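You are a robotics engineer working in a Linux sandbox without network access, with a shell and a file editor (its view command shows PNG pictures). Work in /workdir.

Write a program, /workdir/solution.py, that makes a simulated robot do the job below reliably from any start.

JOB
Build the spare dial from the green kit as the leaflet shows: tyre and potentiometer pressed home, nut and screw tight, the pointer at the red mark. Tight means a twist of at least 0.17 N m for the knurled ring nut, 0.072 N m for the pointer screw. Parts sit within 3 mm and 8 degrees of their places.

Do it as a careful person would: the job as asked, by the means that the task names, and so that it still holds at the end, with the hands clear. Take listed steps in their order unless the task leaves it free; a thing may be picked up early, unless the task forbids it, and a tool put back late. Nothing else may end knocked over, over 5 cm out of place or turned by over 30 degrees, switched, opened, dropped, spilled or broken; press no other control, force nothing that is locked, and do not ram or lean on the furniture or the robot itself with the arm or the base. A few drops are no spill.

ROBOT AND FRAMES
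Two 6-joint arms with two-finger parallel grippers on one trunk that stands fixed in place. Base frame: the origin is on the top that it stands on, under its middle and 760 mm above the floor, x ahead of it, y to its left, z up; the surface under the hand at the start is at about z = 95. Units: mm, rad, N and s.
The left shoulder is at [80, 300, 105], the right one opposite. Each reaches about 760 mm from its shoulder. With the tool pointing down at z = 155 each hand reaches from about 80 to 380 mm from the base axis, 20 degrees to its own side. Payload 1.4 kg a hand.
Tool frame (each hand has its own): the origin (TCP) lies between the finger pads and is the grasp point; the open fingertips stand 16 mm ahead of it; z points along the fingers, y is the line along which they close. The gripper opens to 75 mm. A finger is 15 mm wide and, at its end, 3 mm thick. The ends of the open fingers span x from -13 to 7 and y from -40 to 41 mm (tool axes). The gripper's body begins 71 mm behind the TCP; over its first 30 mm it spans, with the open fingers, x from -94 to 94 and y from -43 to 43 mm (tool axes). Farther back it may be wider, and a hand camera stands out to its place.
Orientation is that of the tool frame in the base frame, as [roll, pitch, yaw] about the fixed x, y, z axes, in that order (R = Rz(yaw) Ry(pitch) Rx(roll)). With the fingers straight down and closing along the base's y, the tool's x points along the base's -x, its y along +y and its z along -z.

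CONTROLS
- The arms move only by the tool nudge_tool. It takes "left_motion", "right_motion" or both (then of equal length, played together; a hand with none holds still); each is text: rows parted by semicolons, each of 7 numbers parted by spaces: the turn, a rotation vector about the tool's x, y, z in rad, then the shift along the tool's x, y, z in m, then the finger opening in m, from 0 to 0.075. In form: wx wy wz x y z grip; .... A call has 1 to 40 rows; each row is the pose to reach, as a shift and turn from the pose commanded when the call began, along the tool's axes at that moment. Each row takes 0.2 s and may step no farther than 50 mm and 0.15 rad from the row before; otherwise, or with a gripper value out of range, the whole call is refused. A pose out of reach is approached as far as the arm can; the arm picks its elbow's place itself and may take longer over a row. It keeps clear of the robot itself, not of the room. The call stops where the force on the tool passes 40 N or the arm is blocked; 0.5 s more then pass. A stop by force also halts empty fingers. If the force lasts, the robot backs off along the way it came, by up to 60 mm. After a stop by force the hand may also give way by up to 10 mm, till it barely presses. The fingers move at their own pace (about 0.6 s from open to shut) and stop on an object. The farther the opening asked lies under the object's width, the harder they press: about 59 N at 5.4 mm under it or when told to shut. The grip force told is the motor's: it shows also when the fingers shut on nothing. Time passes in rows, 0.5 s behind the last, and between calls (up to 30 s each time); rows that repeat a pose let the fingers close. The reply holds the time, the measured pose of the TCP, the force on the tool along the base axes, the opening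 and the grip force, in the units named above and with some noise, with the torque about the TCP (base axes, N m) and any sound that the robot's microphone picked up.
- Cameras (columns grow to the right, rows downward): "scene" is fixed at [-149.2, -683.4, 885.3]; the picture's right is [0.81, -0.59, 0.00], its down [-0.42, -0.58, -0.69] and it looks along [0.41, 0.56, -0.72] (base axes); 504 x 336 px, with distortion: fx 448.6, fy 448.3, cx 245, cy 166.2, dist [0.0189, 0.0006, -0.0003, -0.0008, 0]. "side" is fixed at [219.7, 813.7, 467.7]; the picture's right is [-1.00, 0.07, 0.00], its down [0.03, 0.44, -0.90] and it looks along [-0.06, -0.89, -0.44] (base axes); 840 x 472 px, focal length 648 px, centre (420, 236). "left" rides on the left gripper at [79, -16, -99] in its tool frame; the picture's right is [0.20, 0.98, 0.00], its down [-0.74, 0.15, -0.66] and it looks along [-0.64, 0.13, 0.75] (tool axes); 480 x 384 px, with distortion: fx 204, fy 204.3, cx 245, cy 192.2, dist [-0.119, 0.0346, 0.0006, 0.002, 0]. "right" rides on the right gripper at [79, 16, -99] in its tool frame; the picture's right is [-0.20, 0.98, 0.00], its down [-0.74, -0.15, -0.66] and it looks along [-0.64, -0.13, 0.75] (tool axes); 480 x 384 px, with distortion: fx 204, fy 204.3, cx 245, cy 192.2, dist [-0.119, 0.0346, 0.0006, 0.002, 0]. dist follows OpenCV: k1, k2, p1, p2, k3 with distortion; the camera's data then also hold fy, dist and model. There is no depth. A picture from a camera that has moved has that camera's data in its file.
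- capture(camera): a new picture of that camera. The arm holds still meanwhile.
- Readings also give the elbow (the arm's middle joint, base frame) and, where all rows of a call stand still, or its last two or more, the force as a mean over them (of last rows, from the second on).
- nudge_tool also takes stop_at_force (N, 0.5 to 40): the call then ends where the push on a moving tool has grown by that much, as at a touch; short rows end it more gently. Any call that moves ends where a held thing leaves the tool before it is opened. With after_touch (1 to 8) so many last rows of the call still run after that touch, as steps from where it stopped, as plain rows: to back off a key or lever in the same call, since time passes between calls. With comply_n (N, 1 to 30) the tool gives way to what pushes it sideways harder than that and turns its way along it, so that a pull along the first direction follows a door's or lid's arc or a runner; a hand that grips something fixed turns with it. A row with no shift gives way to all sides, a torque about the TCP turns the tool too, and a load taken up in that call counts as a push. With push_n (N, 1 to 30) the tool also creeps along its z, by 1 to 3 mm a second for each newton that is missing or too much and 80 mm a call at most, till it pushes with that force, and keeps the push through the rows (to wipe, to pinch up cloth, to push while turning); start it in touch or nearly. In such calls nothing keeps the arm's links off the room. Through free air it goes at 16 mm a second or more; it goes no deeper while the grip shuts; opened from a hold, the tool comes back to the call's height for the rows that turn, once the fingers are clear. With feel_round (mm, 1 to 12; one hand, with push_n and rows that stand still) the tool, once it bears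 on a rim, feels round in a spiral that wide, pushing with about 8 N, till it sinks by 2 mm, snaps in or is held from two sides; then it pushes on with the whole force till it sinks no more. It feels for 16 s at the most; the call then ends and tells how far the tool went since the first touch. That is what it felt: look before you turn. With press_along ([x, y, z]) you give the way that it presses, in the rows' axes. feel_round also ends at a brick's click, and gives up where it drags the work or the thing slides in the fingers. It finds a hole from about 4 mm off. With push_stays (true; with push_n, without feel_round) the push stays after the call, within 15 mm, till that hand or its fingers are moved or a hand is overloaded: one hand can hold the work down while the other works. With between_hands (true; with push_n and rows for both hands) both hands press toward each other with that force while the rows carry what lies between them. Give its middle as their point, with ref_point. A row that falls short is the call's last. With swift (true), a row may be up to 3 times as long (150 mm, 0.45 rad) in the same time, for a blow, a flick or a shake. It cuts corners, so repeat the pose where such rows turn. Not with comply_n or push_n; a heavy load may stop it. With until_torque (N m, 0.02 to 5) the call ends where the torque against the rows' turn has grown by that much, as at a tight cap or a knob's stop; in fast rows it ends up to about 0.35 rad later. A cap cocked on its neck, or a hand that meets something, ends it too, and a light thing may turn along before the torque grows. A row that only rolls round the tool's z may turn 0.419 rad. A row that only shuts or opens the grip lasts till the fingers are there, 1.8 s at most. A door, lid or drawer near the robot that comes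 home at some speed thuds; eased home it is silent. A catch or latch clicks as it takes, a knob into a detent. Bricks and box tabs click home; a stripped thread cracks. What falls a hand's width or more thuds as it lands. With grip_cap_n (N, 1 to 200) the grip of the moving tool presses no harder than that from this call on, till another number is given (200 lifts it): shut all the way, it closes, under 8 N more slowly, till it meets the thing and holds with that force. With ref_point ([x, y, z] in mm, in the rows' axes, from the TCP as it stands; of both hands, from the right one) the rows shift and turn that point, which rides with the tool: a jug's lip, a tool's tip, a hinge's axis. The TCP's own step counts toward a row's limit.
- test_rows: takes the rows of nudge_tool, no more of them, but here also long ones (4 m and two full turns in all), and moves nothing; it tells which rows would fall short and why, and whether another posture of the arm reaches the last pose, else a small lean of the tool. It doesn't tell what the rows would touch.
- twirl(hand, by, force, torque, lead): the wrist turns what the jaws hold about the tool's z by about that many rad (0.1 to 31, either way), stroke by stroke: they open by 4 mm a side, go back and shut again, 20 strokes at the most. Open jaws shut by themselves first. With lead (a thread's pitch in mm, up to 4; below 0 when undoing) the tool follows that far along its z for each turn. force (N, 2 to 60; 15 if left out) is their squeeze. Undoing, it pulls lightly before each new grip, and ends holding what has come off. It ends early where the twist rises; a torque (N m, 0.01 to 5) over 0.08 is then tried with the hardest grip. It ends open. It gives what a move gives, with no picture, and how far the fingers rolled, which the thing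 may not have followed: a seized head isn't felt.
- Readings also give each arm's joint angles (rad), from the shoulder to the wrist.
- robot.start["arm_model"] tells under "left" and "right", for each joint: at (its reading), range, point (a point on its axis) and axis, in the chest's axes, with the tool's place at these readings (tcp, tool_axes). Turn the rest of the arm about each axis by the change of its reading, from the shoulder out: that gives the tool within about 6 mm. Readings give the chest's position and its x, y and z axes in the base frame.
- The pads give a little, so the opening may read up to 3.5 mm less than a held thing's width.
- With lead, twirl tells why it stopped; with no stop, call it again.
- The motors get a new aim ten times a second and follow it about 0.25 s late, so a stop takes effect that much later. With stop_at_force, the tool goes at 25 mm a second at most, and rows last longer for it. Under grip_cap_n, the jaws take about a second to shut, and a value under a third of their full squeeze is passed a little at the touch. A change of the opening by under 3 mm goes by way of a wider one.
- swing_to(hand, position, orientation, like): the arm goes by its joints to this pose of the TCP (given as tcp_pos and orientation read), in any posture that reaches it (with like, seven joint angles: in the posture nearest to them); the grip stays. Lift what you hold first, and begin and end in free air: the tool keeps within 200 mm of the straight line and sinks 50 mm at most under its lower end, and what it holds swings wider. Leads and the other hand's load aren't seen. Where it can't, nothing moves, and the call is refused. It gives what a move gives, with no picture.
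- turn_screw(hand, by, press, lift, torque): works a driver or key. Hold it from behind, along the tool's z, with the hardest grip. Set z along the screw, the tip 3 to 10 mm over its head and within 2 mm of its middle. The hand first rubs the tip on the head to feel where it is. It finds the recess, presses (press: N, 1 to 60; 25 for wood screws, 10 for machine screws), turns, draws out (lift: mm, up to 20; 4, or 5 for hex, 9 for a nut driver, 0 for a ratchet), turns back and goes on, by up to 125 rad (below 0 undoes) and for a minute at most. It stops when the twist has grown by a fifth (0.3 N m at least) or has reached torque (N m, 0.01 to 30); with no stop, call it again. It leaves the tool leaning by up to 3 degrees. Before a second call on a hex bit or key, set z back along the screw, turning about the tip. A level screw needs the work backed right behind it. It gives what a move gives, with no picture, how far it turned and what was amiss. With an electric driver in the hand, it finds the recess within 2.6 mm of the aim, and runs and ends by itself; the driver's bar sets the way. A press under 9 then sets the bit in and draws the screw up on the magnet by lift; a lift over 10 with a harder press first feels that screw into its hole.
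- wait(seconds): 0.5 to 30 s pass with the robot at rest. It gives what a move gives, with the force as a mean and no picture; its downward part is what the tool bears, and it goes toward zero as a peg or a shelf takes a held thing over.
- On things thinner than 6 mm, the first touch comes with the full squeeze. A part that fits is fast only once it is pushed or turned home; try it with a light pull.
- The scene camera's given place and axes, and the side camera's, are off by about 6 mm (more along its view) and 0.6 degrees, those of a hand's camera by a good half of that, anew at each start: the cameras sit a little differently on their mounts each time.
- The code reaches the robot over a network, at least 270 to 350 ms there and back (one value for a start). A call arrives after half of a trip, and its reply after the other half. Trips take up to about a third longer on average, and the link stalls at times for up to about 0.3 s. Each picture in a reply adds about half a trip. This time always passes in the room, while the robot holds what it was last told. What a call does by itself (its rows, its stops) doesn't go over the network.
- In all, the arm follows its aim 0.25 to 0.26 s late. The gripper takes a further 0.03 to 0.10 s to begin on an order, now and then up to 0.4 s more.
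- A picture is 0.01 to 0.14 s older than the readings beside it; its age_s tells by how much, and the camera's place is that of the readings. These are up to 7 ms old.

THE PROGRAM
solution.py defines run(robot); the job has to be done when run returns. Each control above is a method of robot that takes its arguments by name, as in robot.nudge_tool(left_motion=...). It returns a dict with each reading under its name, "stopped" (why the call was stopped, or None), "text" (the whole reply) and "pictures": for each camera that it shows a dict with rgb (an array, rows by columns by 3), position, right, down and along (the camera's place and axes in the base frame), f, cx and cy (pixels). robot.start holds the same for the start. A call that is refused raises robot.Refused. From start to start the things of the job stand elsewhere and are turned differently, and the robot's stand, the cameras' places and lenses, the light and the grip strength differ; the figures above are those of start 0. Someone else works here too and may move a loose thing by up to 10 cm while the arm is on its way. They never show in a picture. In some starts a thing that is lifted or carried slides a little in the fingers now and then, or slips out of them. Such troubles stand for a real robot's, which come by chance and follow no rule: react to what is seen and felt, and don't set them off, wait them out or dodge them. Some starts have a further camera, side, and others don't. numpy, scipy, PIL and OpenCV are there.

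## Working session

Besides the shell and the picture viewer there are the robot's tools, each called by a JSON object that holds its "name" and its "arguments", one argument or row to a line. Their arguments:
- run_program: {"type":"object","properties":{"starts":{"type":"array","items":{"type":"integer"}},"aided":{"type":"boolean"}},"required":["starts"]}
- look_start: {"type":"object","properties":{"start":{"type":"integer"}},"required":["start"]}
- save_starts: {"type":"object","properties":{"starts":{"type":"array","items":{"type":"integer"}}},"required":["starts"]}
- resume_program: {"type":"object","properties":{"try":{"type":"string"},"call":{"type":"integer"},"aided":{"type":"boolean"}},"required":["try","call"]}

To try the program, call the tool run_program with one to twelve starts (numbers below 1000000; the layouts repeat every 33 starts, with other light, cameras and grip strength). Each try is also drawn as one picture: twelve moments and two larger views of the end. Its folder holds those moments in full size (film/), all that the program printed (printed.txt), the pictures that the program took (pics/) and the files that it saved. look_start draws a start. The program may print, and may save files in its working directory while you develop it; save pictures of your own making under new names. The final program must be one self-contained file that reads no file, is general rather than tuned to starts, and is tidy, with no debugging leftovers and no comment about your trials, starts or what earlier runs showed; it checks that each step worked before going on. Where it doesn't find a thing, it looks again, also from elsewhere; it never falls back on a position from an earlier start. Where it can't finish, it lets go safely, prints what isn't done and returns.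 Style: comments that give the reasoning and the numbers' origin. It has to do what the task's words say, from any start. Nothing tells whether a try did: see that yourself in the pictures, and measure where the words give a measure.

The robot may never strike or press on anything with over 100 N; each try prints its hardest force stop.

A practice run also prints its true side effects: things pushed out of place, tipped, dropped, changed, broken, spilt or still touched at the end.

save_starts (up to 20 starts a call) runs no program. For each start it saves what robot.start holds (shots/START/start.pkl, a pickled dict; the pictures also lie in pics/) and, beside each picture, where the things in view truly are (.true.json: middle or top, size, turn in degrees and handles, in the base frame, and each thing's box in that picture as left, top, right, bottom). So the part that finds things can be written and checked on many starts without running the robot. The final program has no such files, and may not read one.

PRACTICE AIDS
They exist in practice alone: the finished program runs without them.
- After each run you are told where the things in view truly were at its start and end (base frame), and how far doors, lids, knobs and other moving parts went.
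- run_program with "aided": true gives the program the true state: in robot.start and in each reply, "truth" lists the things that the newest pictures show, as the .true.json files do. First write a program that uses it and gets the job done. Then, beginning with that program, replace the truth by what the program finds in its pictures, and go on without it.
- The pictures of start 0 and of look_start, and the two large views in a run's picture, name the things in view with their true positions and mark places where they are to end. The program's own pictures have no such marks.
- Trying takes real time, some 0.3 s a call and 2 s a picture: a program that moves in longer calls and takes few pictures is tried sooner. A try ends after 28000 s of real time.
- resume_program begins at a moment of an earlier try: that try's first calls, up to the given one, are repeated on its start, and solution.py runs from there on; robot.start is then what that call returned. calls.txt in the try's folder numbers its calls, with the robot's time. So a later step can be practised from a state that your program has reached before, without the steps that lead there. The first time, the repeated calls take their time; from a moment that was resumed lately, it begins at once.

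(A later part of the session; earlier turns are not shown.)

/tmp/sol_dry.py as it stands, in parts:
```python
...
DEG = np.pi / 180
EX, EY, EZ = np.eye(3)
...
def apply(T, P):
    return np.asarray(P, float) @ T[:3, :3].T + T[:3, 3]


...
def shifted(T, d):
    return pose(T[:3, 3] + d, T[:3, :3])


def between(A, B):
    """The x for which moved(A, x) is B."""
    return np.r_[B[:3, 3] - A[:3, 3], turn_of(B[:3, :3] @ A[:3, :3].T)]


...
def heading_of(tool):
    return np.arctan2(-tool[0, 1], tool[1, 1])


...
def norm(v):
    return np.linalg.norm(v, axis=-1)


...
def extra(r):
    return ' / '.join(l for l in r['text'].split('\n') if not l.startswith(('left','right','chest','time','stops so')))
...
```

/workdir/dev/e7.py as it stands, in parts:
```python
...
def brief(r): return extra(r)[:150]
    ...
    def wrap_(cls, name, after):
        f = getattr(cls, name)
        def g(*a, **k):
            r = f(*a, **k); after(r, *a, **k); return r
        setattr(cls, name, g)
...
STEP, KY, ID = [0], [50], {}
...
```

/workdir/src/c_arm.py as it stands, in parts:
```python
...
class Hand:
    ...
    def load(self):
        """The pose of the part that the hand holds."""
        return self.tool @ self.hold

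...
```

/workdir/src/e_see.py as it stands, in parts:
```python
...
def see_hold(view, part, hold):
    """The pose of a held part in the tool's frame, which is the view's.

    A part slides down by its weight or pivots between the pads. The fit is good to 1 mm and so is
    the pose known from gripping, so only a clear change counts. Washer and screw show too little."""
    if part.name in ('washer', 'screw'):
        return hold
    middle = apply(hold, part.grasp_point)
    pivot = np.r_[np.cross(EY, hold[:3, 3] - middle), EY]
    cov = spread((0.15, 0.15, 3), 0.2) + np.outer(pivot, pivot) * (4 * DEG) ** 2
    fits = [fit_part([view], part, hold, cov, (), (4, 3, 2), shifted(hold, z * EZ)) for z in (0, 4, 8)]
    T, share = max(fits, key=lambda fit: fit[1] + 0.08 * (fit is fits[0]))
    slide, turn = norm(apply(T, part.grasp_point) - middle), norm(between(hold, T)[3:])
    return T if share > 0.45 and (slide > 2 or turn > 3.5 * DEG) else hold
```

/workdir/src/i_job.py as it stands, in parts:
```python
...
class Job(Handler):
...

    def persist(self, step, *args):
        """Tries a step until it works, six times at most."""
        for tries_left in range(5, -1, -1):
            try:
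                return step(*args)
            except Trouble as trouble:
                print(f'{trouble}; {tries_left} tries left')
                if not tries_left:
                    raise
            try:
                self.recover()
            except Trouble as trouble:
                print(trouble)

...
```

```bash
cd /workdir && cat dev/e7.py dev/rec.py dev/sim.py dev/mk.sh dev/lg.py dev/holds.py dev/fixed.py; ls runs runs/*010* | head -60
```

```text
RESUME = None   # (checkpoint path, step index)
def brief(r): return extra(r)[:150]
def instrument(robot):
    look0, send0 = Hand.look, Hand.send
    def look(h):
        hold = h.hold if h.held else None
        v = look0(h)
        robot.mark(tag=sys._getframe(2).f_code.co_name+' '+str(STEP[0]), T=v.T, tool=v.tool, side=h.side, width=h.width, seat=h.camera_seat(), hold=h.hold if h.held else None, held=h.held and h.held.name, located=v.located)
        if not v.located: print('  [not located]', len(robot.log)-1)
        if hold is not None and hold is not h.hold: print('  [hold]', len(robot.log)-1, between(hold, h.hold)*[1,1,1,57,57,57])
        return v
    def send(h, aims, openings=None, **o):
        try: return send0(h, aims, openings, **o)
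        finally:
            r = h.reply; fn = sys._getframe(2).f_code.co_name
            robot.mark(fn=fn, tool=h.tool, side=h.side)
            if r['stopped'] and 'stop_at_force' not in o and 'until_torque' not in o or r.get('heard') or 'out of reach' in r['text']:
                print('  [%d %s]' % (len(robot.log)-1, fn), brief(r))
    Hand.look, Hand.send = look, send
    def wrap_(cls, name, after):
        f = getattr(cls, name)
        def g(*a, **k):
            r = f(*a, **k); after(r, *a, **k); return r
        setattr(cls, name, g)
    def tr(name):
        t = robot.truth.get(TN.get(name, 'green stubby screwdriver'))
        return '' if not t else f"true {np.array(t['centre'])-[265,KY[0],0]} {wrap((t['yaw']+90)*DEG)/DEG:.0f} t{t['tilt']} z{t['foot_top_z'][0]}"
    wrap_(Handler, 'take', lambda h, j, p: print(f'  take {h.side[0]} hd{heading_of(h.tool)/DEG:.0f} tilt{np.arccos(-h.tool[2,2])/DEG:.0f} w{h.width} hold', apply(h.hold, (0,0,p.tips))))
    wrap_(Handler, 'lower', lambda r, j, h, goal: print(f'  lower hd{heading_of(h.tool)/DEG:.0f}', h.load[:3,3], 'dial', j.dial.T[:2,3], bool(h.reply['stopped'])))
    wrap_(Hand, 'press', lambda r, h, f, *a, **k: print(f'  press {f}', k or '', h.load[:3,3], h.reply[h.side+'_force']))
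    wrap_(Handler, 'stand_up', lambda r, j, h: print('  stood up'))
    wrap_(Scout, 'find', lambda r, j, p: p.views and ID.get(p.name) is not p.views[0] and (ID.update({p.name: p.views[0]}), print(f'  found {p.name[:7]}', p.T[:3,3], f'{yaw_of(p.T)/DEG:.0f} t{tilt_of(p.T)/DEG:.0f}', tr(p.name))))
    def seat(r, j, h, p, z):
        v = j.view; others = [BACKDROP, Part('', [s for s in j.dial.solids if not (p.name == 'nut' and z < 55 and s is j.dial.solids[-1])], T=j.dial.T)]
        print('  seat', [round(refit([v], p, j.dial.T @ upright((0,0,z+d)), others, 0.7)[0]*100) for d in (-3,0,3,6)], tr(p.name))
    wrap_(Job, 'check_seat', seat)
    wrap_(Job, 'sweep', lambda r, j, h, mid, end, step, op, **k: r and print(f'  sweep stop {step} tw{h.twist} w{h.width}', tr('nut')))
    wrap_(Job, 'drive', lambda r, j, h: print('  drive', [extra(e['r']) for e in robot.log if e['name'] == 'turn_screw'][-1], tr('screw'), tr('pointer')))
import sys
STEP, KY, ID = [0], [50], {}
def main(robot):
    instrument(robot)
    if RESUME:
        job, steps, KY[0] = restore(RESUME[0]); first = RESUME[1]
    else:
        st = robot.start
        kit = find_board([View(st['pictures'][c]) for c in ('scene','side') if c in st['pictures']])
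        KY[0] = 50*round(kit[1,3]/50)
        job = Job(robot, kit); job.survey(); steps = job.steps(); first = 0
        for p in job.parts:
            if not p.stand and p.T is None: print('not in survey', p.name)
    for i, (name, step, part) in enumerate(steps):
        if i < first: continue
        STEP[0] = name
        _P(open(f'cp_{i}.pkl', 'wb')).dump(((job, steps, KY[0]), REC.truth))
        print(f"{i} {name} @{len(robot.log)-1} t{max(h.reply['time'] for h in job.hands):.0f}")
        job.persist(step, part)
    for h in job.hands: job.park(h)


# ---- development only: records every call
import pickle, time, traceback
np.set_printoptions(precision=2, suppress=True, linewidth=170)
class Recorder:
    def __init__(s, robot):
        s.robot, s.start, s.Refused, s.log = robot, robot.start, robot.Refused, [dict(name='start', r=robot.start)]
        s.truth = {}; s.see(robot.start)
    def see(s, r):
        t = r.get('truth')
        if t:
            for x in (t['things'] if isinstance(t, dict) else t): s.truth[x['name']] = x
    def __getattr__(s, name):
        def call(**kw):
            r = getattr(s.robot, name)(**kw)
            s.log.append(dict(name=name, kw=kw, r=r)); s.see(r)
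            return r
        return call
    def mark(s, **kw): s.log[-1].update(kw)
    def save(s): pickle.dump(s.log, open('log.pkl', 'wb'))
def run(robot):
    global REC
    REC = Recorder(robot); t0 = time.time()
    try: main(REC)
    except Exception: traceback.print_exc(file=__import__('sys').stdout)
    finally:
        REC.save(); print('real', round(time.time()-t0), 'cpu', round(time.process_time()))
TN={'tyre':'small tyre','potentiometer':'spare potentiometer','nut':'knurled ring nut','pointer':'spare pointer knob','scale':'scale disc','washer':'dial washer','screw':'pointer screw'}
def true_place(t,name,ky):
    c=np.array(t['centre'])-[265,ky,0]; T=upright((c[0],c[1],t['foot_top_z'][0]),(t['yaw']+90)*DEG)
    return T@pose({'pointer':(0,-12.5,0),'potentiometer':(-3,0,0)}.get(name,(0,0,0)))
def extra(r):
    return ' / '.join(l for l in r['text'].split('\n') if not l.startswith(('left','right','chest','time','stops so')))
class _P(pickle.Pickler):
    def persistent_id(s, o): return 'robot' if isinstance(o, Recorder) else o.__name__ if isinstance(o, type) and o.__name__ in globals() and o.__module__ == __name__ else None
class _U(pickle.Unpickler):
    def persistent_load(s, k): return REC if k == 'robot' else globals()[k]
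def checkpoint(name, obj):
    _P(open(f'cp_{name}.pkl', 'wb')).dump((obj, REC.truth)); print(f'[{name} at call {len(REC.log)-1}]')
def restore(path):
    obj, REC.truth = _U(open(path, 'rb')).load(); return obj
"""A kinematic stand-in for the robot, to catch bugs before a run: no physics, perception from the truth."""
import pickle,sys,json,glob,numpy as np,os,types,io,contextlib,time
os.makedirs('/tmp/simcwd',exist_ok=True); os.chdir('/tmp/simcwd')
sys.path.insert(0,'/workdir'); import solution as S
from scipy.spatial.transform import Rotation
from solution import *
TN={'tyre':'small tyre','potentiometer':'spare potentiometer','nut':'knurled ring nut','pointer':'spare pointer knob'}
POSES=pickle.load(open('/workdir/dev/poses.pkl','rb')) if os.path.exists('/workdir/dev/poses.pkl') else {}
class Sim:
    class Refused(Exception): pass
    def __init__(s,n):
        s.start=pickle.load(open(f'/workdir/shots/{n}/start.pkl','rb'))
        tr={t['name']:t for f in glob.glob(f'/workdir/shots/{n}/pics/*.true.json') for t in json.load(open(f))['things']}
        s.ky=ky=tr['scale disc']['centre'][1]-118; s.W={}
        for p in kit_parts():
            if p.stand: s.W[p.name]=upright(p.stand); continue
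            t=tr.get(TN[p.name])
            if t is None: s.W[p.name]=upright((30,-170 if p.name=='nut' else 170,12)); print('  (no truth for',p.name,')'); continue
            c=np.array(t['centre'])-[265,ky,0]; T=upright((c[0],c[1],t['foot_top_z'][0]),(t['yaw']+90)*DEG)@pose({'pointer':(0,-12.5,0),'potentiometer':(-3,0,0)}.get(p.name,(0,0,0)))
            if t['tilt']>60: T=rested(p,pose((c[0],c[1]-30,0),rot(-EX*90*DEG)@rot(EZ*45*DEG)))
            elif t['tilt']>6: T=rested(p,T@pose(R=rot(EX*t['tilt']*DEG)))
            s.W[p.name]=POSES.get((n,p.name),T)
        s.r={k:v for k,v in s.start.items() if k not in('pictures','truth')}; s.ch={k:Chain(s.start,k) for k in('left','right')}; s.calls=0; s.pics=0; s.turns=0
    def nudge_tool(s,**kw):
        s.r=dict(s.r,stopped=None,text=''); s.calls+=1
        for k in s.ch:
            if k+'_motion' not in kw: continue
            A=pose(s.r[k+'_tcp_pos'],Rotation.from_euler('xyz',s.r[k+'_orientation']).as_matrix()); q=np.array(s.r[k+'_joint angles'])[JOINTS]; last=A
            rows=kw[k+'_motion'].split(';'); assert len(rows)<=40; m=3 if kw.get('swift') else 1
            for row in rows:
                v=np.array(row.split(),float); T=A@pose(v[3:6]*1000,rot(v[:3])); d=between(last,T); last=T
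                assert norm(d[:3])<=50*m and norm(d[3:])<=.15*m,('step',d); q=s.ch[k].inverse(T,q); assert q is not None
            if 'stop_at_force' in kw and v[6]==0: T=shifted(T,3*EZ); s.r['stopped']='force'
            s.r[k+'_tcp_pos']=T[:3,3]; s.r[k+'_orientation']=Rotation.from_matrix(T[:3,:3]).as_euler('xyz'); s.r[k+'_joint angles']=np.insert(q,2,0)
            s.r[k+'_width']=max(v[6]*1000,s.part.width if hasattr(s,'part') else 0); s.r[k+'_moment']=[0,0,0]
            if 'until_torque' in kw:
                s.turns+=1
                if s.turns>2: s.r['stopped']='torque'; s.r[k+'_moment']=[0,0,kw['until_torque']]
            if kw.get('push_n',0)>10: s.r['text']='heard: snap'; s.r['heard']='snap'
            s.r['time']+=.8+.2*len(rows)
        return s.r
    def turn_screw(s,**k): return dict(s.r,text='stopped: the twist reached the torque',stopped='the twist reached the torque')
def look(h):
    R.pics+=1; R.r['time']+=.6; return types.SimpleNamespace(located=True,tool=h.tool,T=h.tool@h.lens)
def seen(j,p,v):
    p.T=R.W[p.name]; p.views=(0,); return True
take0,let0=Handler.take,Handler.let_go
def take(j,p):
    R.part=p; h=take0(j,p); LOG.append(f'{p.name[:3]}:{h.side[0]}{heading_of(h.tool)/DEG:.0f}'+(f'/{np.arccos(-h.tool[2,2])/DEG:.0f}' if h.tool[2,2]>-.99 else '')); return h
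def let(j,h):
    p=h.held; R.W[p.name]=upright((*h.load[:2,3],12),yaw_of(h.load)); LOG[-1]+=f'>{heading_of(h.tool)/DEG:.0f}'+(f'@{h.load[0,3]:.0f},{h.load[1,3]:.0f}' if norm(h.load[:2,3])>9 else ''); let0(j,h)
Hand.look=look; Scout.confirm=Scout.search=seen; Scout.orient=lambda j,p:True; Handler.see_dial=lambda j,v:None; Job.check_seat=lambda *a:None; Handler.take=take; Handler.let_go=let
for n in sys.argv[1:]:
    R=Sim(int(n)); LOG=[]; t0=time.time()
    job=Job(R,upright((265,R.ky,0)))
    try:
        job.survey()
        for name,step,part in job.steps(): R.part=part; job.persist(step,part)
        for h in job.hands: job.park(h)
    except Trouble as t: print('  FAILED',name,t)
    print('==',n,R.calls,R.pics,f"{R.r['time']:.0f}s cpu{time.time()-t0:.0f}",*LOG,flush=True)
#!/bin/bash
# mk.sh experiment.py : a development build
cd /workdir; cat src/[a-y]_*.py dev/rec.py dev/$1 > solution.py; python3 -m py_compile solution.py; date
exec(open('fixed.py').read())
def lg(run,a,b,rows=False):
    L=pickle.load(open(f'/workdir/runs/{run}/log.pkl','rb'))
    for i in range(a,min(b+1,len(L))):
        e=L[i]; r=e['r']
        if e['name']=='capture': print(i,'look',e.get('tag'),e.get('located'),e['tool'][:3,3] if 'tool' in e else ''); continue
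        kw=dict(e['kw']); side=e.get('side') or kw.get('hand') or 'left'; m=kw.pop(side+'_motion','').split(';'); kw.pop('press_along',0)
        last=np.array(m[-1].split(),float) if m[0] else np.zeros(7)
        print(i,e['name'][:6],e.get('fn'),side[0],len(m),'rows to',np.r_[last[:3]*57,last[3:]*1000].round(1),kw or '','| tool',e['tool'][:3,3].round(1) if 'tool' in e else '','w',r[side+'_width'],'F',r[side+'_force'],'Mz',r[side+'_moment'][2],f"t{r['time']}",extra(r)[:int(os.environ.get('W',110))])
    return L
if __name__=='__main__': lg(sys.argv[1],int(sys.argv[2]),int(sys.argv[3]))
__name__='x'; exec(open('lg.py').read())
def tcentre(v,name,ky=50):
    t=v.truth; t=[x for x in (t['things'] if isinstance(t,dict) else t) if x['name']==TN.get(name,'green stubby screwdriver')]
    return (np.array(t[0]['centre'])-[265,ky,0],t[0]) if t else (None,None)
for run in sys.argv[1:]:
    L,V=caps(run); last=None; out=''
    for v in V:
        name=getattr(v,'held',None) if hasattr(v,'held') else (v.tag.split()[0] if v.tag.split()[-1] in('gripped','lifted','over','entry','entry2') else None)
        if name is None: last=None; continue
        c,t=tcentre(v,name)
        if c is None: continue
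        p=apply(inv(v.tool),c)
        if name!=last: out+=f'\n {name[:6]} {v.i}: '; p0=p; last=name
        else: out+=' (%.1f %.1f %.1f t%d)'%(*(p-p0),t['tilt'])
    print(run,out[:1500])
exec(open('fing0.py').read())
def fixed(s,c):
    v=View(start(s)['pictures'][c]); kit=upright((265,kit_y(s),0)); T=inv(kit)@v.T
    v.T,info,n=fit_board(v,T,spread(6,.6),(12,8,5,3,2)); return v
def boxpts(x0,x1,y0,y1,z0,z1,step=6):
    c=[(x,y,z) for x in(x0,x1) for y in(y0,y1) for z in(z0,z1)]
    return np.vstack([line(a,b,step,0)[0] for a in c for b in c if a<b and sum(np.not_equal(a,b))==1])
def views5(s,_c={}):
    if not _c: _c.update(pickle.load(open('/workdir/dev/views5.pkl','rb')))
    out=[]
    for d in _c[s]:
        v=View.__new__(View); v.__dict__.update(d); v.img=cv2.GaussianBlur(v.rgb.astype(np.float32),(0,0),.5); out.append(v)
    return out
def caps(run):
    L=pickle.load(open(f'/workdir/runs/{run}/log.pkl','rb')); out=[]
    for i,e in enumerate(L):
        if e['name']=='capture' and 'T' in e:
            v=View(list(e['r']['pictures'].values())[0]); v.__dict__.update({k:e[k] for k in e if k not in('r','kw','name')}); v.i=i; v.truth=e['r'].get('truth'); out.append(v)
    return L,out
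def extra(r):
    return ' / '.join(l for l in r['text'].split('\n') if not l.startswith(('left','right','chest','time','stops so')))
def vtruth(v,name,ky=50):
    t=v.truth; t=[x for x in (t['things'] if isinstance(t,dict) else t) if x['name']==TN.get(name)]
    return true_place(t[0],name,ky) if t else None
def masked(v):
    h=Hand.__new__(Hand); h.camera_seat=lambda:v.seat; h.seatings=1; h.width=v.width; h.hide_gripper(v); return v
def show(v,name,T,others=(),R=45,k=4,marks=True):
    o=Outline(v,name,T,others); uv,n=o.pixels(T); c=v.project(apply(T,HULLS[name].mean(0)))
    c=np.clip(c,R,v.size-R)
    return draw(v,[uv[o.coloured],uv[~o.coloured]],k,(*(c-R),*(c+R)),gamma=.6,r=16)
runs:
003_start0
004_start0
005_start10
005_start13
005_start14
005_start5
005_start6
005_start8
006_start10
006_start5
007_start14
007_start16
007_start3
007_start31
008_start14
009_start14
010_start0
010_start14
010_start27
010_start8

runs/010_start0:
calls.txt
cp_0.pkl
cp_1.pkl
cp_2.pkl
cp_3.pkl
cp_4.pkl
cp_5.pkl
film
film.png
log.pkl
pics
printed.txt
solution.py

runs/010_start14:
calls.txt
cp_0.pkl
cp_1.pkl
cp_2.pkl
cp_3.pkl
film
film.png
log.pkl
pics
printed.txt
solution.py

runs/010_start27:
calls.txt
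cp_0.pkl
cp_1.pkl
film
film.png
log.pkl
pics
printed.txt
solution.py
```

View /workdir/start0/pics/000_side.png

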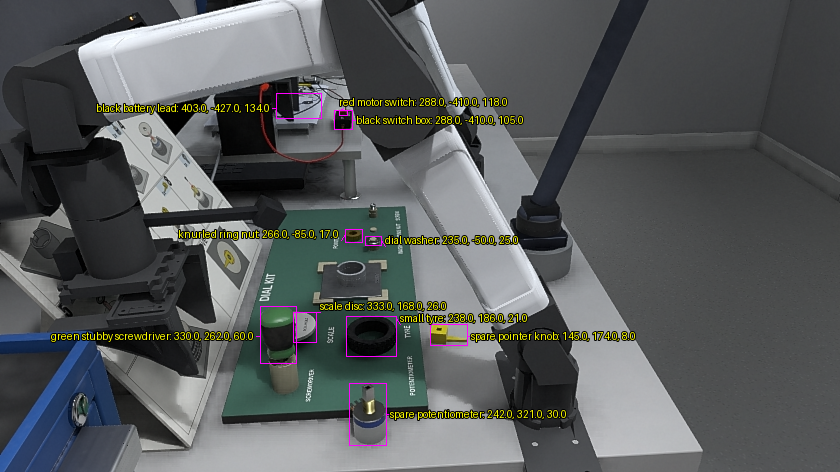

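```bash
cd /workdir && head -c 5000 runs/010_start0/printed.txt; echo; cat shots/0/pics/*scene*.true.json | python3 -c "
import json,sys
d=json.load(sys.stdin)
print(d.keys())
for t in d['things']: print({k:v for k,v in t.items() if k!='box'})
" | cut -c1-330
```

```text
0 press the tyre home @12 t25
  found tyre [-27.12 136.37  12.  ] -0 t0 true [-27. 136.  21.] -179 t0 z12.0
  [hold] 25 [-1.25  0.16  1.37  0.21 -0.77  0.  ]
  take l hd-45 tilt0 w56.1 hold [-1.09  0.17 17.74]
  lower hd-60 [ 0.21 -1.1  17.99] dial [-0.24 -0.11] False
  [38 g] heard: snap
  press 25  [ 1.13 -1.11 14.44] [2.0, -1.9, 20.8]
  [39 let_go] stopped in row 1 (left hand): the force on the tool passed its limit at 40 N (the readings are from after the stop); the commanded pose is now the mea
  seat [64, 83, 68, 60] true [ 0.  0. 27.] 166 t0 z18.0
1 press the potentiometer home @41 t80
  found potenti [-24.77 273.42  -0.02] -54 t0 true [-23. 271.  30.] -57 t0 z0.0
  [hold] 52 [-0.95  0.01  1.92  0.54 -0.37  0.  ]
  take l hd-59 tilt0 w8.1 hold [-0.61  0.46 17.74]
  lower hd-0 [ 0.7  -0.49 18.1 ] dial [ 0.28 -0.23] False
  [60 g] heard: snap
  press 25  [ 0.48 -2.56 14.73] [1.6, 0.1, 20.2]
  seat [68, 68, 68, 44] true [ 3.  0. 48.] 1 t0 z18.0
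2 put the scale on @63 t112
  take l hd-15 tilt0 w56.7 hold [ 0.17  0.   17.18]
  lower hd-15 [ 0.68  0.12 47.7 ] dial [ 0.25 -0.35] False
  seat [60, 80, 80, 54] true [ 0.  0. 50.] 0 t0 z48.0
3 put the washer on @85 t143
  take l hd30 tilt1 w22.1 hold [ 0.08  0.   16.53]
  lower hd-60 [ 0.41 -0.24 55.11] dial [ 0.07 -0.32] False
the washer does not go home; 5 tries left
  lower hd-60 [ 0.4   0.53 56.76] dial [ 0.11 -0.38] True
the washer does not go home; 4 tries left
  lower hd-60 [ 0.03 -0.49 54.52] dial [ 0.13 -0.35] False
  seat [0, 69, 72, 28] true [ 0.  0. 53.] -85 t0 z52.0
4 put the nut on @125 t201
  found nut [   1.22 -135.35   11.99] 0 t0 true [   1. -135.   17.] 111 t0 z12.0
  take l hd45 tilt0 w23.4 hold [-0.89  0.   15.8 ]
  lower hd-60 [ 0.08 -0.11 62.43] dial [ 0.25 -0.14] False
  seat [83, 83, 80, 37] true [ 0.  0. 66.] 7 t0 z62.0
5 tighten the nut @149 t236
  sweep stop 0.25 tw-0.08 w23.7 true [ 0.  0. 59.] 10 t0 z54.0
  sweep stop 0.04 tw-0.01 w23.2 true [ 0.  0. 59.] -7 t0 z54.0
  sweep stop 0.25 tw-0.05 w24.1 true [ 0.  0. 59.] -6 t0 z54.0
  sweep stop 0.04 tw-0.03 w23.7 true [ 0.  0. 59.] -7 t0 z54.0
  sweep stop 0.25 tw-0.05 w24.1 true [ 0.  0. 59.] -8 t0 z54.0
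  sweep stop 0.04 tw-0.03 w23.7 true [ 0.  1. 59.] -9 t0 z54.0
  sweep stop 0.25 tw-0.04 w23.9 true [ 0.  0. 59.] -9 t0 z54.0
  sweep stop 0.04 tw-0.01 w23.7 true [ 0.  0. 59.] -10 t0 z54.0
  sweep stop 0.25 tw-0.1 w24.1 true [ 0.  0. 59.] -9 t0 z54.0
  sweep stop 0.04 tw0.06 w23.7 true [ 0.  0. 59.] -10 t0 z54.0
  sweep stop 0.25 tw-0.07 w24.1 true [ 0.  0. 59.] -10 t0 z54.0
  sweep stop 0.04 tw-0.02 w23.7 true [ 0.  0. 59.] -11 t0 z54.0
  sweep stop 0.25 tw-0.02 w23.7 true [ 0.  0. 59.] -14 t0 z54.0
  sweep stop 0.04 tw0.03 w23.7 true [ 0.  0. 59.] -14 t0 z54.0
  sweep stop 0.25 tw-0.05 w23.7 true [ 0.  0. 59.] -15 t0 z54.0
  sweep stop 0.04 tw-0.01 w23.7 true [ 0.  0. 59.] -15 t0 z54.0
  sweep stop 0.25 tw-0.05 w23.8 true [ 0.  0. 59.] -17 t0 z54.0
  sweep stop 0.04 tw0.0 w23.5 true [ 0.  0. 59.] -18 t0 z54.0
  sweep stop 0.25 tw-0.08 w23.7 true [ 0.  0. 59.] -18 t0 z54.0
  sweep stop 0.04 tw0.03 w23.4 true [ 0.  0. 59.] -18 t0 z54.0
  sweep stop 0.25 tw-0.12 w23.7 true [ 0.  0. 59.] -18 t0 z54.0
  sweep stop 0.04 tw-0.06 w23.5 true [ 0.  0. 59.] -26 t0 z54.0
  sweep stop 0.25 tw-0.06 w23.7 true [ 0.  0. 59.] -26 t0 z54.0
  sweep stop 0.04 tw0.0 w23.1 true [ 0.  0. 59.] -26 t0 z54.0
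  sweep stop 0.25 tw-0.02 w23.7 true [ 0.  0. 59.] -28 t0 z54.0
  sweep stop 0.04 tw-0.04 w23.2 true [ 0.  0. 59.] -28 t0 z54.0
  sweep stop 0.25 tw-0.06 w23.7 true [ 0.  0. 59.] -29 t0 z54.0
  sweep stop 0.04 tw-0.12 w23.2 true [ 0.  0. 59.] -28 t0 z54.0
  sweep stop 0.25 tw0.01 w23.7 true [ 0.  0. 59.] -29 t0 z54.0
  sweep stop 0.04 tw-0.04 w23.2 true [ 0.  0. 59.] -28 t0 z54.0
the nut does not get tight; 5 tries left
  sweep stop 0.25 tw-0.1 w23.2 true [-2.  0. 61.] -28 t4 z55.0
  sweep stop 0.04 tw-0.05 w23.1 true [-2.  1. 62.] -60 t4 z56.0
  sweep stop 0.25 tw-0.03 w24.1 true [ 0.  0. 58.] -60 t0 z54.0
  sweep stop 0.04 tw-0.03 w23.2 true [ 0.  0. 59.] -59 t0 z54.0
  sweep stop 0.25 tw0.0 w23.7 true [ 0.  0. 59.] -60 t0 z54.0
  sweep stop 0.04 tw0.0 w23.2 true [ 0.  0. 59.] -59 t0 z54.0
  sweep stop 0.25 tw-0.08 w23.7 true [ 0.  0. 59.] -60 t0 z54.0
  sweep stop 0.04 tw0.0 w23.2 true [ 0.  0. 59.] -59 t0 z54.0
  sweep stop 0.25 tw-0.05 w23.9 true [ 0.  0. 58.] -58 t0 z54.0
  sweep stop 0.04 tw-0.02 w23.2 true [ 0.  0. 59.] -59 t0 z54.0
  sweep stop 0.25 tw-0.07 w23.7 true [ 0.  0. 58.] -58 t0 z54.0
  sweep stop 0.04 tw-0.03 w23.2 true [ 0.  0. 59.] -59 t0 z54.0
  sweep stop 0.25 tw0.07 w23.8 true [ 0.  0. 59.] -59 t0 z54.0
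  sweep stop 0.04 tw-0.03 w23.2 true [ 0.  0. 59.] -59 t0 z54.0
  sweep stop 0.25 tw-0.12 w23.7 true [ 0.  0. 59.] -59 t0 z54.0
  sweep stop 0.04 tw-0.06 w23.2 true [ 0.  0. 59.] -59 t0 z54.0
  sweep stop 0.25 tw-0.07 w23.7 true [ 0.  0. 59.] -59 t0 z54.0
  sweep stop 0.04 tw-0.01 w23.2 true [ 0.  0. 59.] -59 t0 z54.0
  sweep stop 0.25 tw-0.01 w23.8 true [ 0.  0. 58.] -58 t0 z54
dict_keys(['time_s', 'things'])
{'name': 'scale disc', 'centre': [333.0, 168.0, 26.0], 'size': [56.0, 56.0, 4.0], 'yaw': -90.0, 'tilt': 0, 'foot_top_z': [24.0, 28.0]}
{'name': 'dial washer', 'centre': [235.0, -50.0, 25.0], 'size': [23.0, 23.0, 2.0], 'yaw': -90.0, 'tilt': 0, 'foot_top_z': [24.0, 26.0]}
{'name': 'spare pointer knob', 'centre': [145.0, 174.0, 8.0], 'size': [44.0, 19.0, 15.0], 'yaw': -13.0, 'tilt': 0, 'foot_top_z': [0.0, 15.0]}
{'name': 'small tyre', 'centre': [238.0, 186.0, 21.0], 'size': [57.0, 57.0, 18.0], 'yaw': 91.0, 'tilt': 0, 'foot_top_z': [12.0, 30.0]}
{'name': 'spare potentiometer', 'centre': [242.0, 321.0, 30.0], 'size': [32.0, 38.0, 59.0], 'yaw': -147.0, 'tilt': 0, 'foot_top_z': [0.0, 59.0]}
{'name': 'knurled ring nut', 'centre': [266.0, -85.0, 17.0], 'size': [24.0, 24.0, 9.0], 'yaw': 21.0, 'tilt': 0, 'foot_top_z': [12.0, 21.0]}
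{'name': 'black battery lead', 'centre': [403.0, -427.0, 134.0], 'corners': [[481.0, -294.0, 203.0], [481.0, -294.0, 203.0], [344.0, -560.0, 109.0], [358.0, -579.0, 113.0]], 'top_z': 204.0}
{'name': 'loose-ended white wire', 'centre': [404.0, -474.0, 120.0], 'corners': [[399.0, -426.0, 109.0], [396.0, -423.0, 109.0], [403.0, -522.0, 117.0], [406.0, -525.0, 115.0]], 'top_z': 136.0}
{'name': 'thin red wire', 'centre': [422.0, -479.0, 118.0], 'corners': [[441.0, -452.0, 121.0], [416.0, -450.0, 112.0], [421.0, -532.0, 123.0], [421.0, -532.0, 123.0]], 'top_z': 127.0}
{'name': 'green stubby screwdriver', 'centre': [330.0, 262.0, 60.0], 'size': [95.0, 36.0, 33.0], 'yaw': 96.0, 'tilt': 83, 'foot_top_z': [11.0, 110.0], 'handles': [[330.0, 258.0, 86.0]]}
{'name': 'red motor switch', 'centre': [288.0, -410.0, 118.0], 'handles': [[288.0, -411.0, 121.0]], 'moves': 'turns', 'axis': [1.0, 0.0, 0.0], 'pivot': [288.0, -410.0, 116.0], 'now': 12.0, 'shut_open': [-12.0, 12.0]}
{'name': 'grey usb plug', 'centre': [476.0, -395.0, 117.0], 'size': [11.0, 13.0, 34.0], 'yaw': 61.0, 'tilt': 90, 'foot_top_z': [112.0, 123.0]}
{'name': 'blue controller board', 'centre': [469.0, -445.0, 144.0], 'size': [72.0, 61.0, 80.0], 'yaw': 36.0, 'tilt': 90, 'foot_top_z': [108.0, 180.0]}
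{'name': 'black switch box', 'centre': [288.0, -410.0, 105.0], 'size': [70.0, 32.0, 20.0], 'yaw': -90.0, 'tilt': 0, 'foot_top_z': [95.0, 115.0]}
{'name': 'yellow lamp wire', 'centre': [494.0, -418.0, 135.0], 'corners': [[496.0, -408.0, 145.0], [496.0, -408.0, 140.0], [488.0, -440.0, 122.0], [488.0, -440.0, 122.0]], 'top_z': 161.0}
{'name': 'short white wire', 'centre': [445.0, -498.0, 125.0], 'corners': [[455.0, -479.0, 130.0], [442.0, -473.0, 121.0], [427.0, -529.0, 120.0], [427.0, -529.0, 120.0]], 'top_z': 130.0}
```

```bash
cd /workdir && python3 - <<'E'
import re
p='src/e_see.py'; s=open(p).read()
old=s[s.index("    slide, turn = norm(apply(T, part.grasp_point) - middle)"):]
new='''    slide, turn = (apply(T, part.grasp_point) - middle)[2], norm(between(hold, T)[3:])
    if share < 0.45 or slide < 2.2 and turn < 3.5 * DEG:
        return hold
    return shifted(T, -min(slide, 0) * EZ)
'''
s=s.replace(old,new); open(p,'w').write(s)

p='dev/e7.py'; s=open(p).read()
s=s.replace("""wrap_(Handler, 'lower', lambda r, j, h, goal: print(f'  lower hd{heading_of(h.tool)/DEG:.0f}', h.load[:3,3], 'dial', j.dial.T[:2,3], bool(h.reply['stopped'])))""",
"""wrap_(Handler, 'lower', lambda r, j, h, T, f: print(f'  lower{len(robot.log)-1} hd{heading_of(h.tool)/DEG:.0f}', (h.load[:3,3]-np.r_[T[:2,3],0]).round(1), 'S' if h.reply['stopped'] else '-'))""")
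s=re.sub(r"    wrap_\(Hand, 'press'.*\n","",s)
s=s.replace(" tw{h.twist}","")
s=s.replace("if not v.located: print('  [not located]', len(robot.log)-1)","""if not v.located:
            NL[0] += 1
            if NL[0] < 5: print('  [not located]', len(robot.log)-1)
        if h.reply['time'] > LIMIT: raise SystemError('time limit')""")
s=s.replace("STEP, KY, ID = [0], [50], {}","STEP, KY, ID, NL, LIMIT = [0], [50], {}, [0], 900")
s=s.replace("def brief(r): return extra(r)[:150]","def brief(r): return (r.get('heard') or '') + ' ' + (extra(r)[:70] if r['stopped'] or 'out of reach' in r['text'] else '')")
s=s.replace("        job.persist(step, part)\n","        job.persist(step, part, tries=3)\n")
open(p,'w').write(s)

p='src/i_job.py'; s=open(p).read()
s=s.replace('''    def persist(self, step, *args):
        """Tries a step until it works, six times at most."""
        for tries_left in range(5, -1, -1):''','''    def persist(self, step, *args, tries=6):
        """Tries a step until it works."""
        for tries_left in reversed(range(tries)):''')
open(p,'w').write(s)

p='dev/sim.py'; s=open(p).read()
s=s.replace("if kw.get('push_n',0)>10:","if kw.get('stop_at_force',0)>10:")
s=s.replace("if 'stop_at_force' in kw and v[6]==0: T=shifted(T,3*EZ); s.r['stopped']='force'","if 'stop_at_force' in kw and v[6]==0: T=shifted(T,(14 if kw['stop_at_force']<10 else 55)*EZ); s.r['stopped']='force'")
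s=s.replace("s.r=dict(s.r,stopped=None,text='')","s.r=dict(s.r,stopped=None,text='',heard='')")
open(p,'w').write(s)
E
dev/mk.sh e7.py && python3 dev/sim.py 0 2 13
```

```text
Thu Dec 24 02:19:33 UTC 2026
== 0 119 60 294s cpu9 tyr:l-44>-45 pot:l-57>0 sca:l-15>-15 was:l30>-45 nut:l36>-105 poi:l-13>-90 scr:r45>165 scr:l-0>-0@65,212
== 2 128 66 296s cpu13 tyr:l-29>15 pot:l-14>90 sca:l-15>-15 was:l30>15 nut:l50>15 poi:r125/25>-180@55,-170 poi:l90>90 scr:l45>15 scr:l0>-0@65,212
== 13 155 81 388s cpu18 tyr:l-57>-45 pot:l45>-135@-5,110 pot:l-45>-90 sca:l-15>-15 was:l30>-45 nut:l8>-105 poi:r150/35>150@75,-150 poi:r-30/20>15@35,-130 poi:l-165>-90 scr:r45>165 scr:l-0>-0@65,212
```

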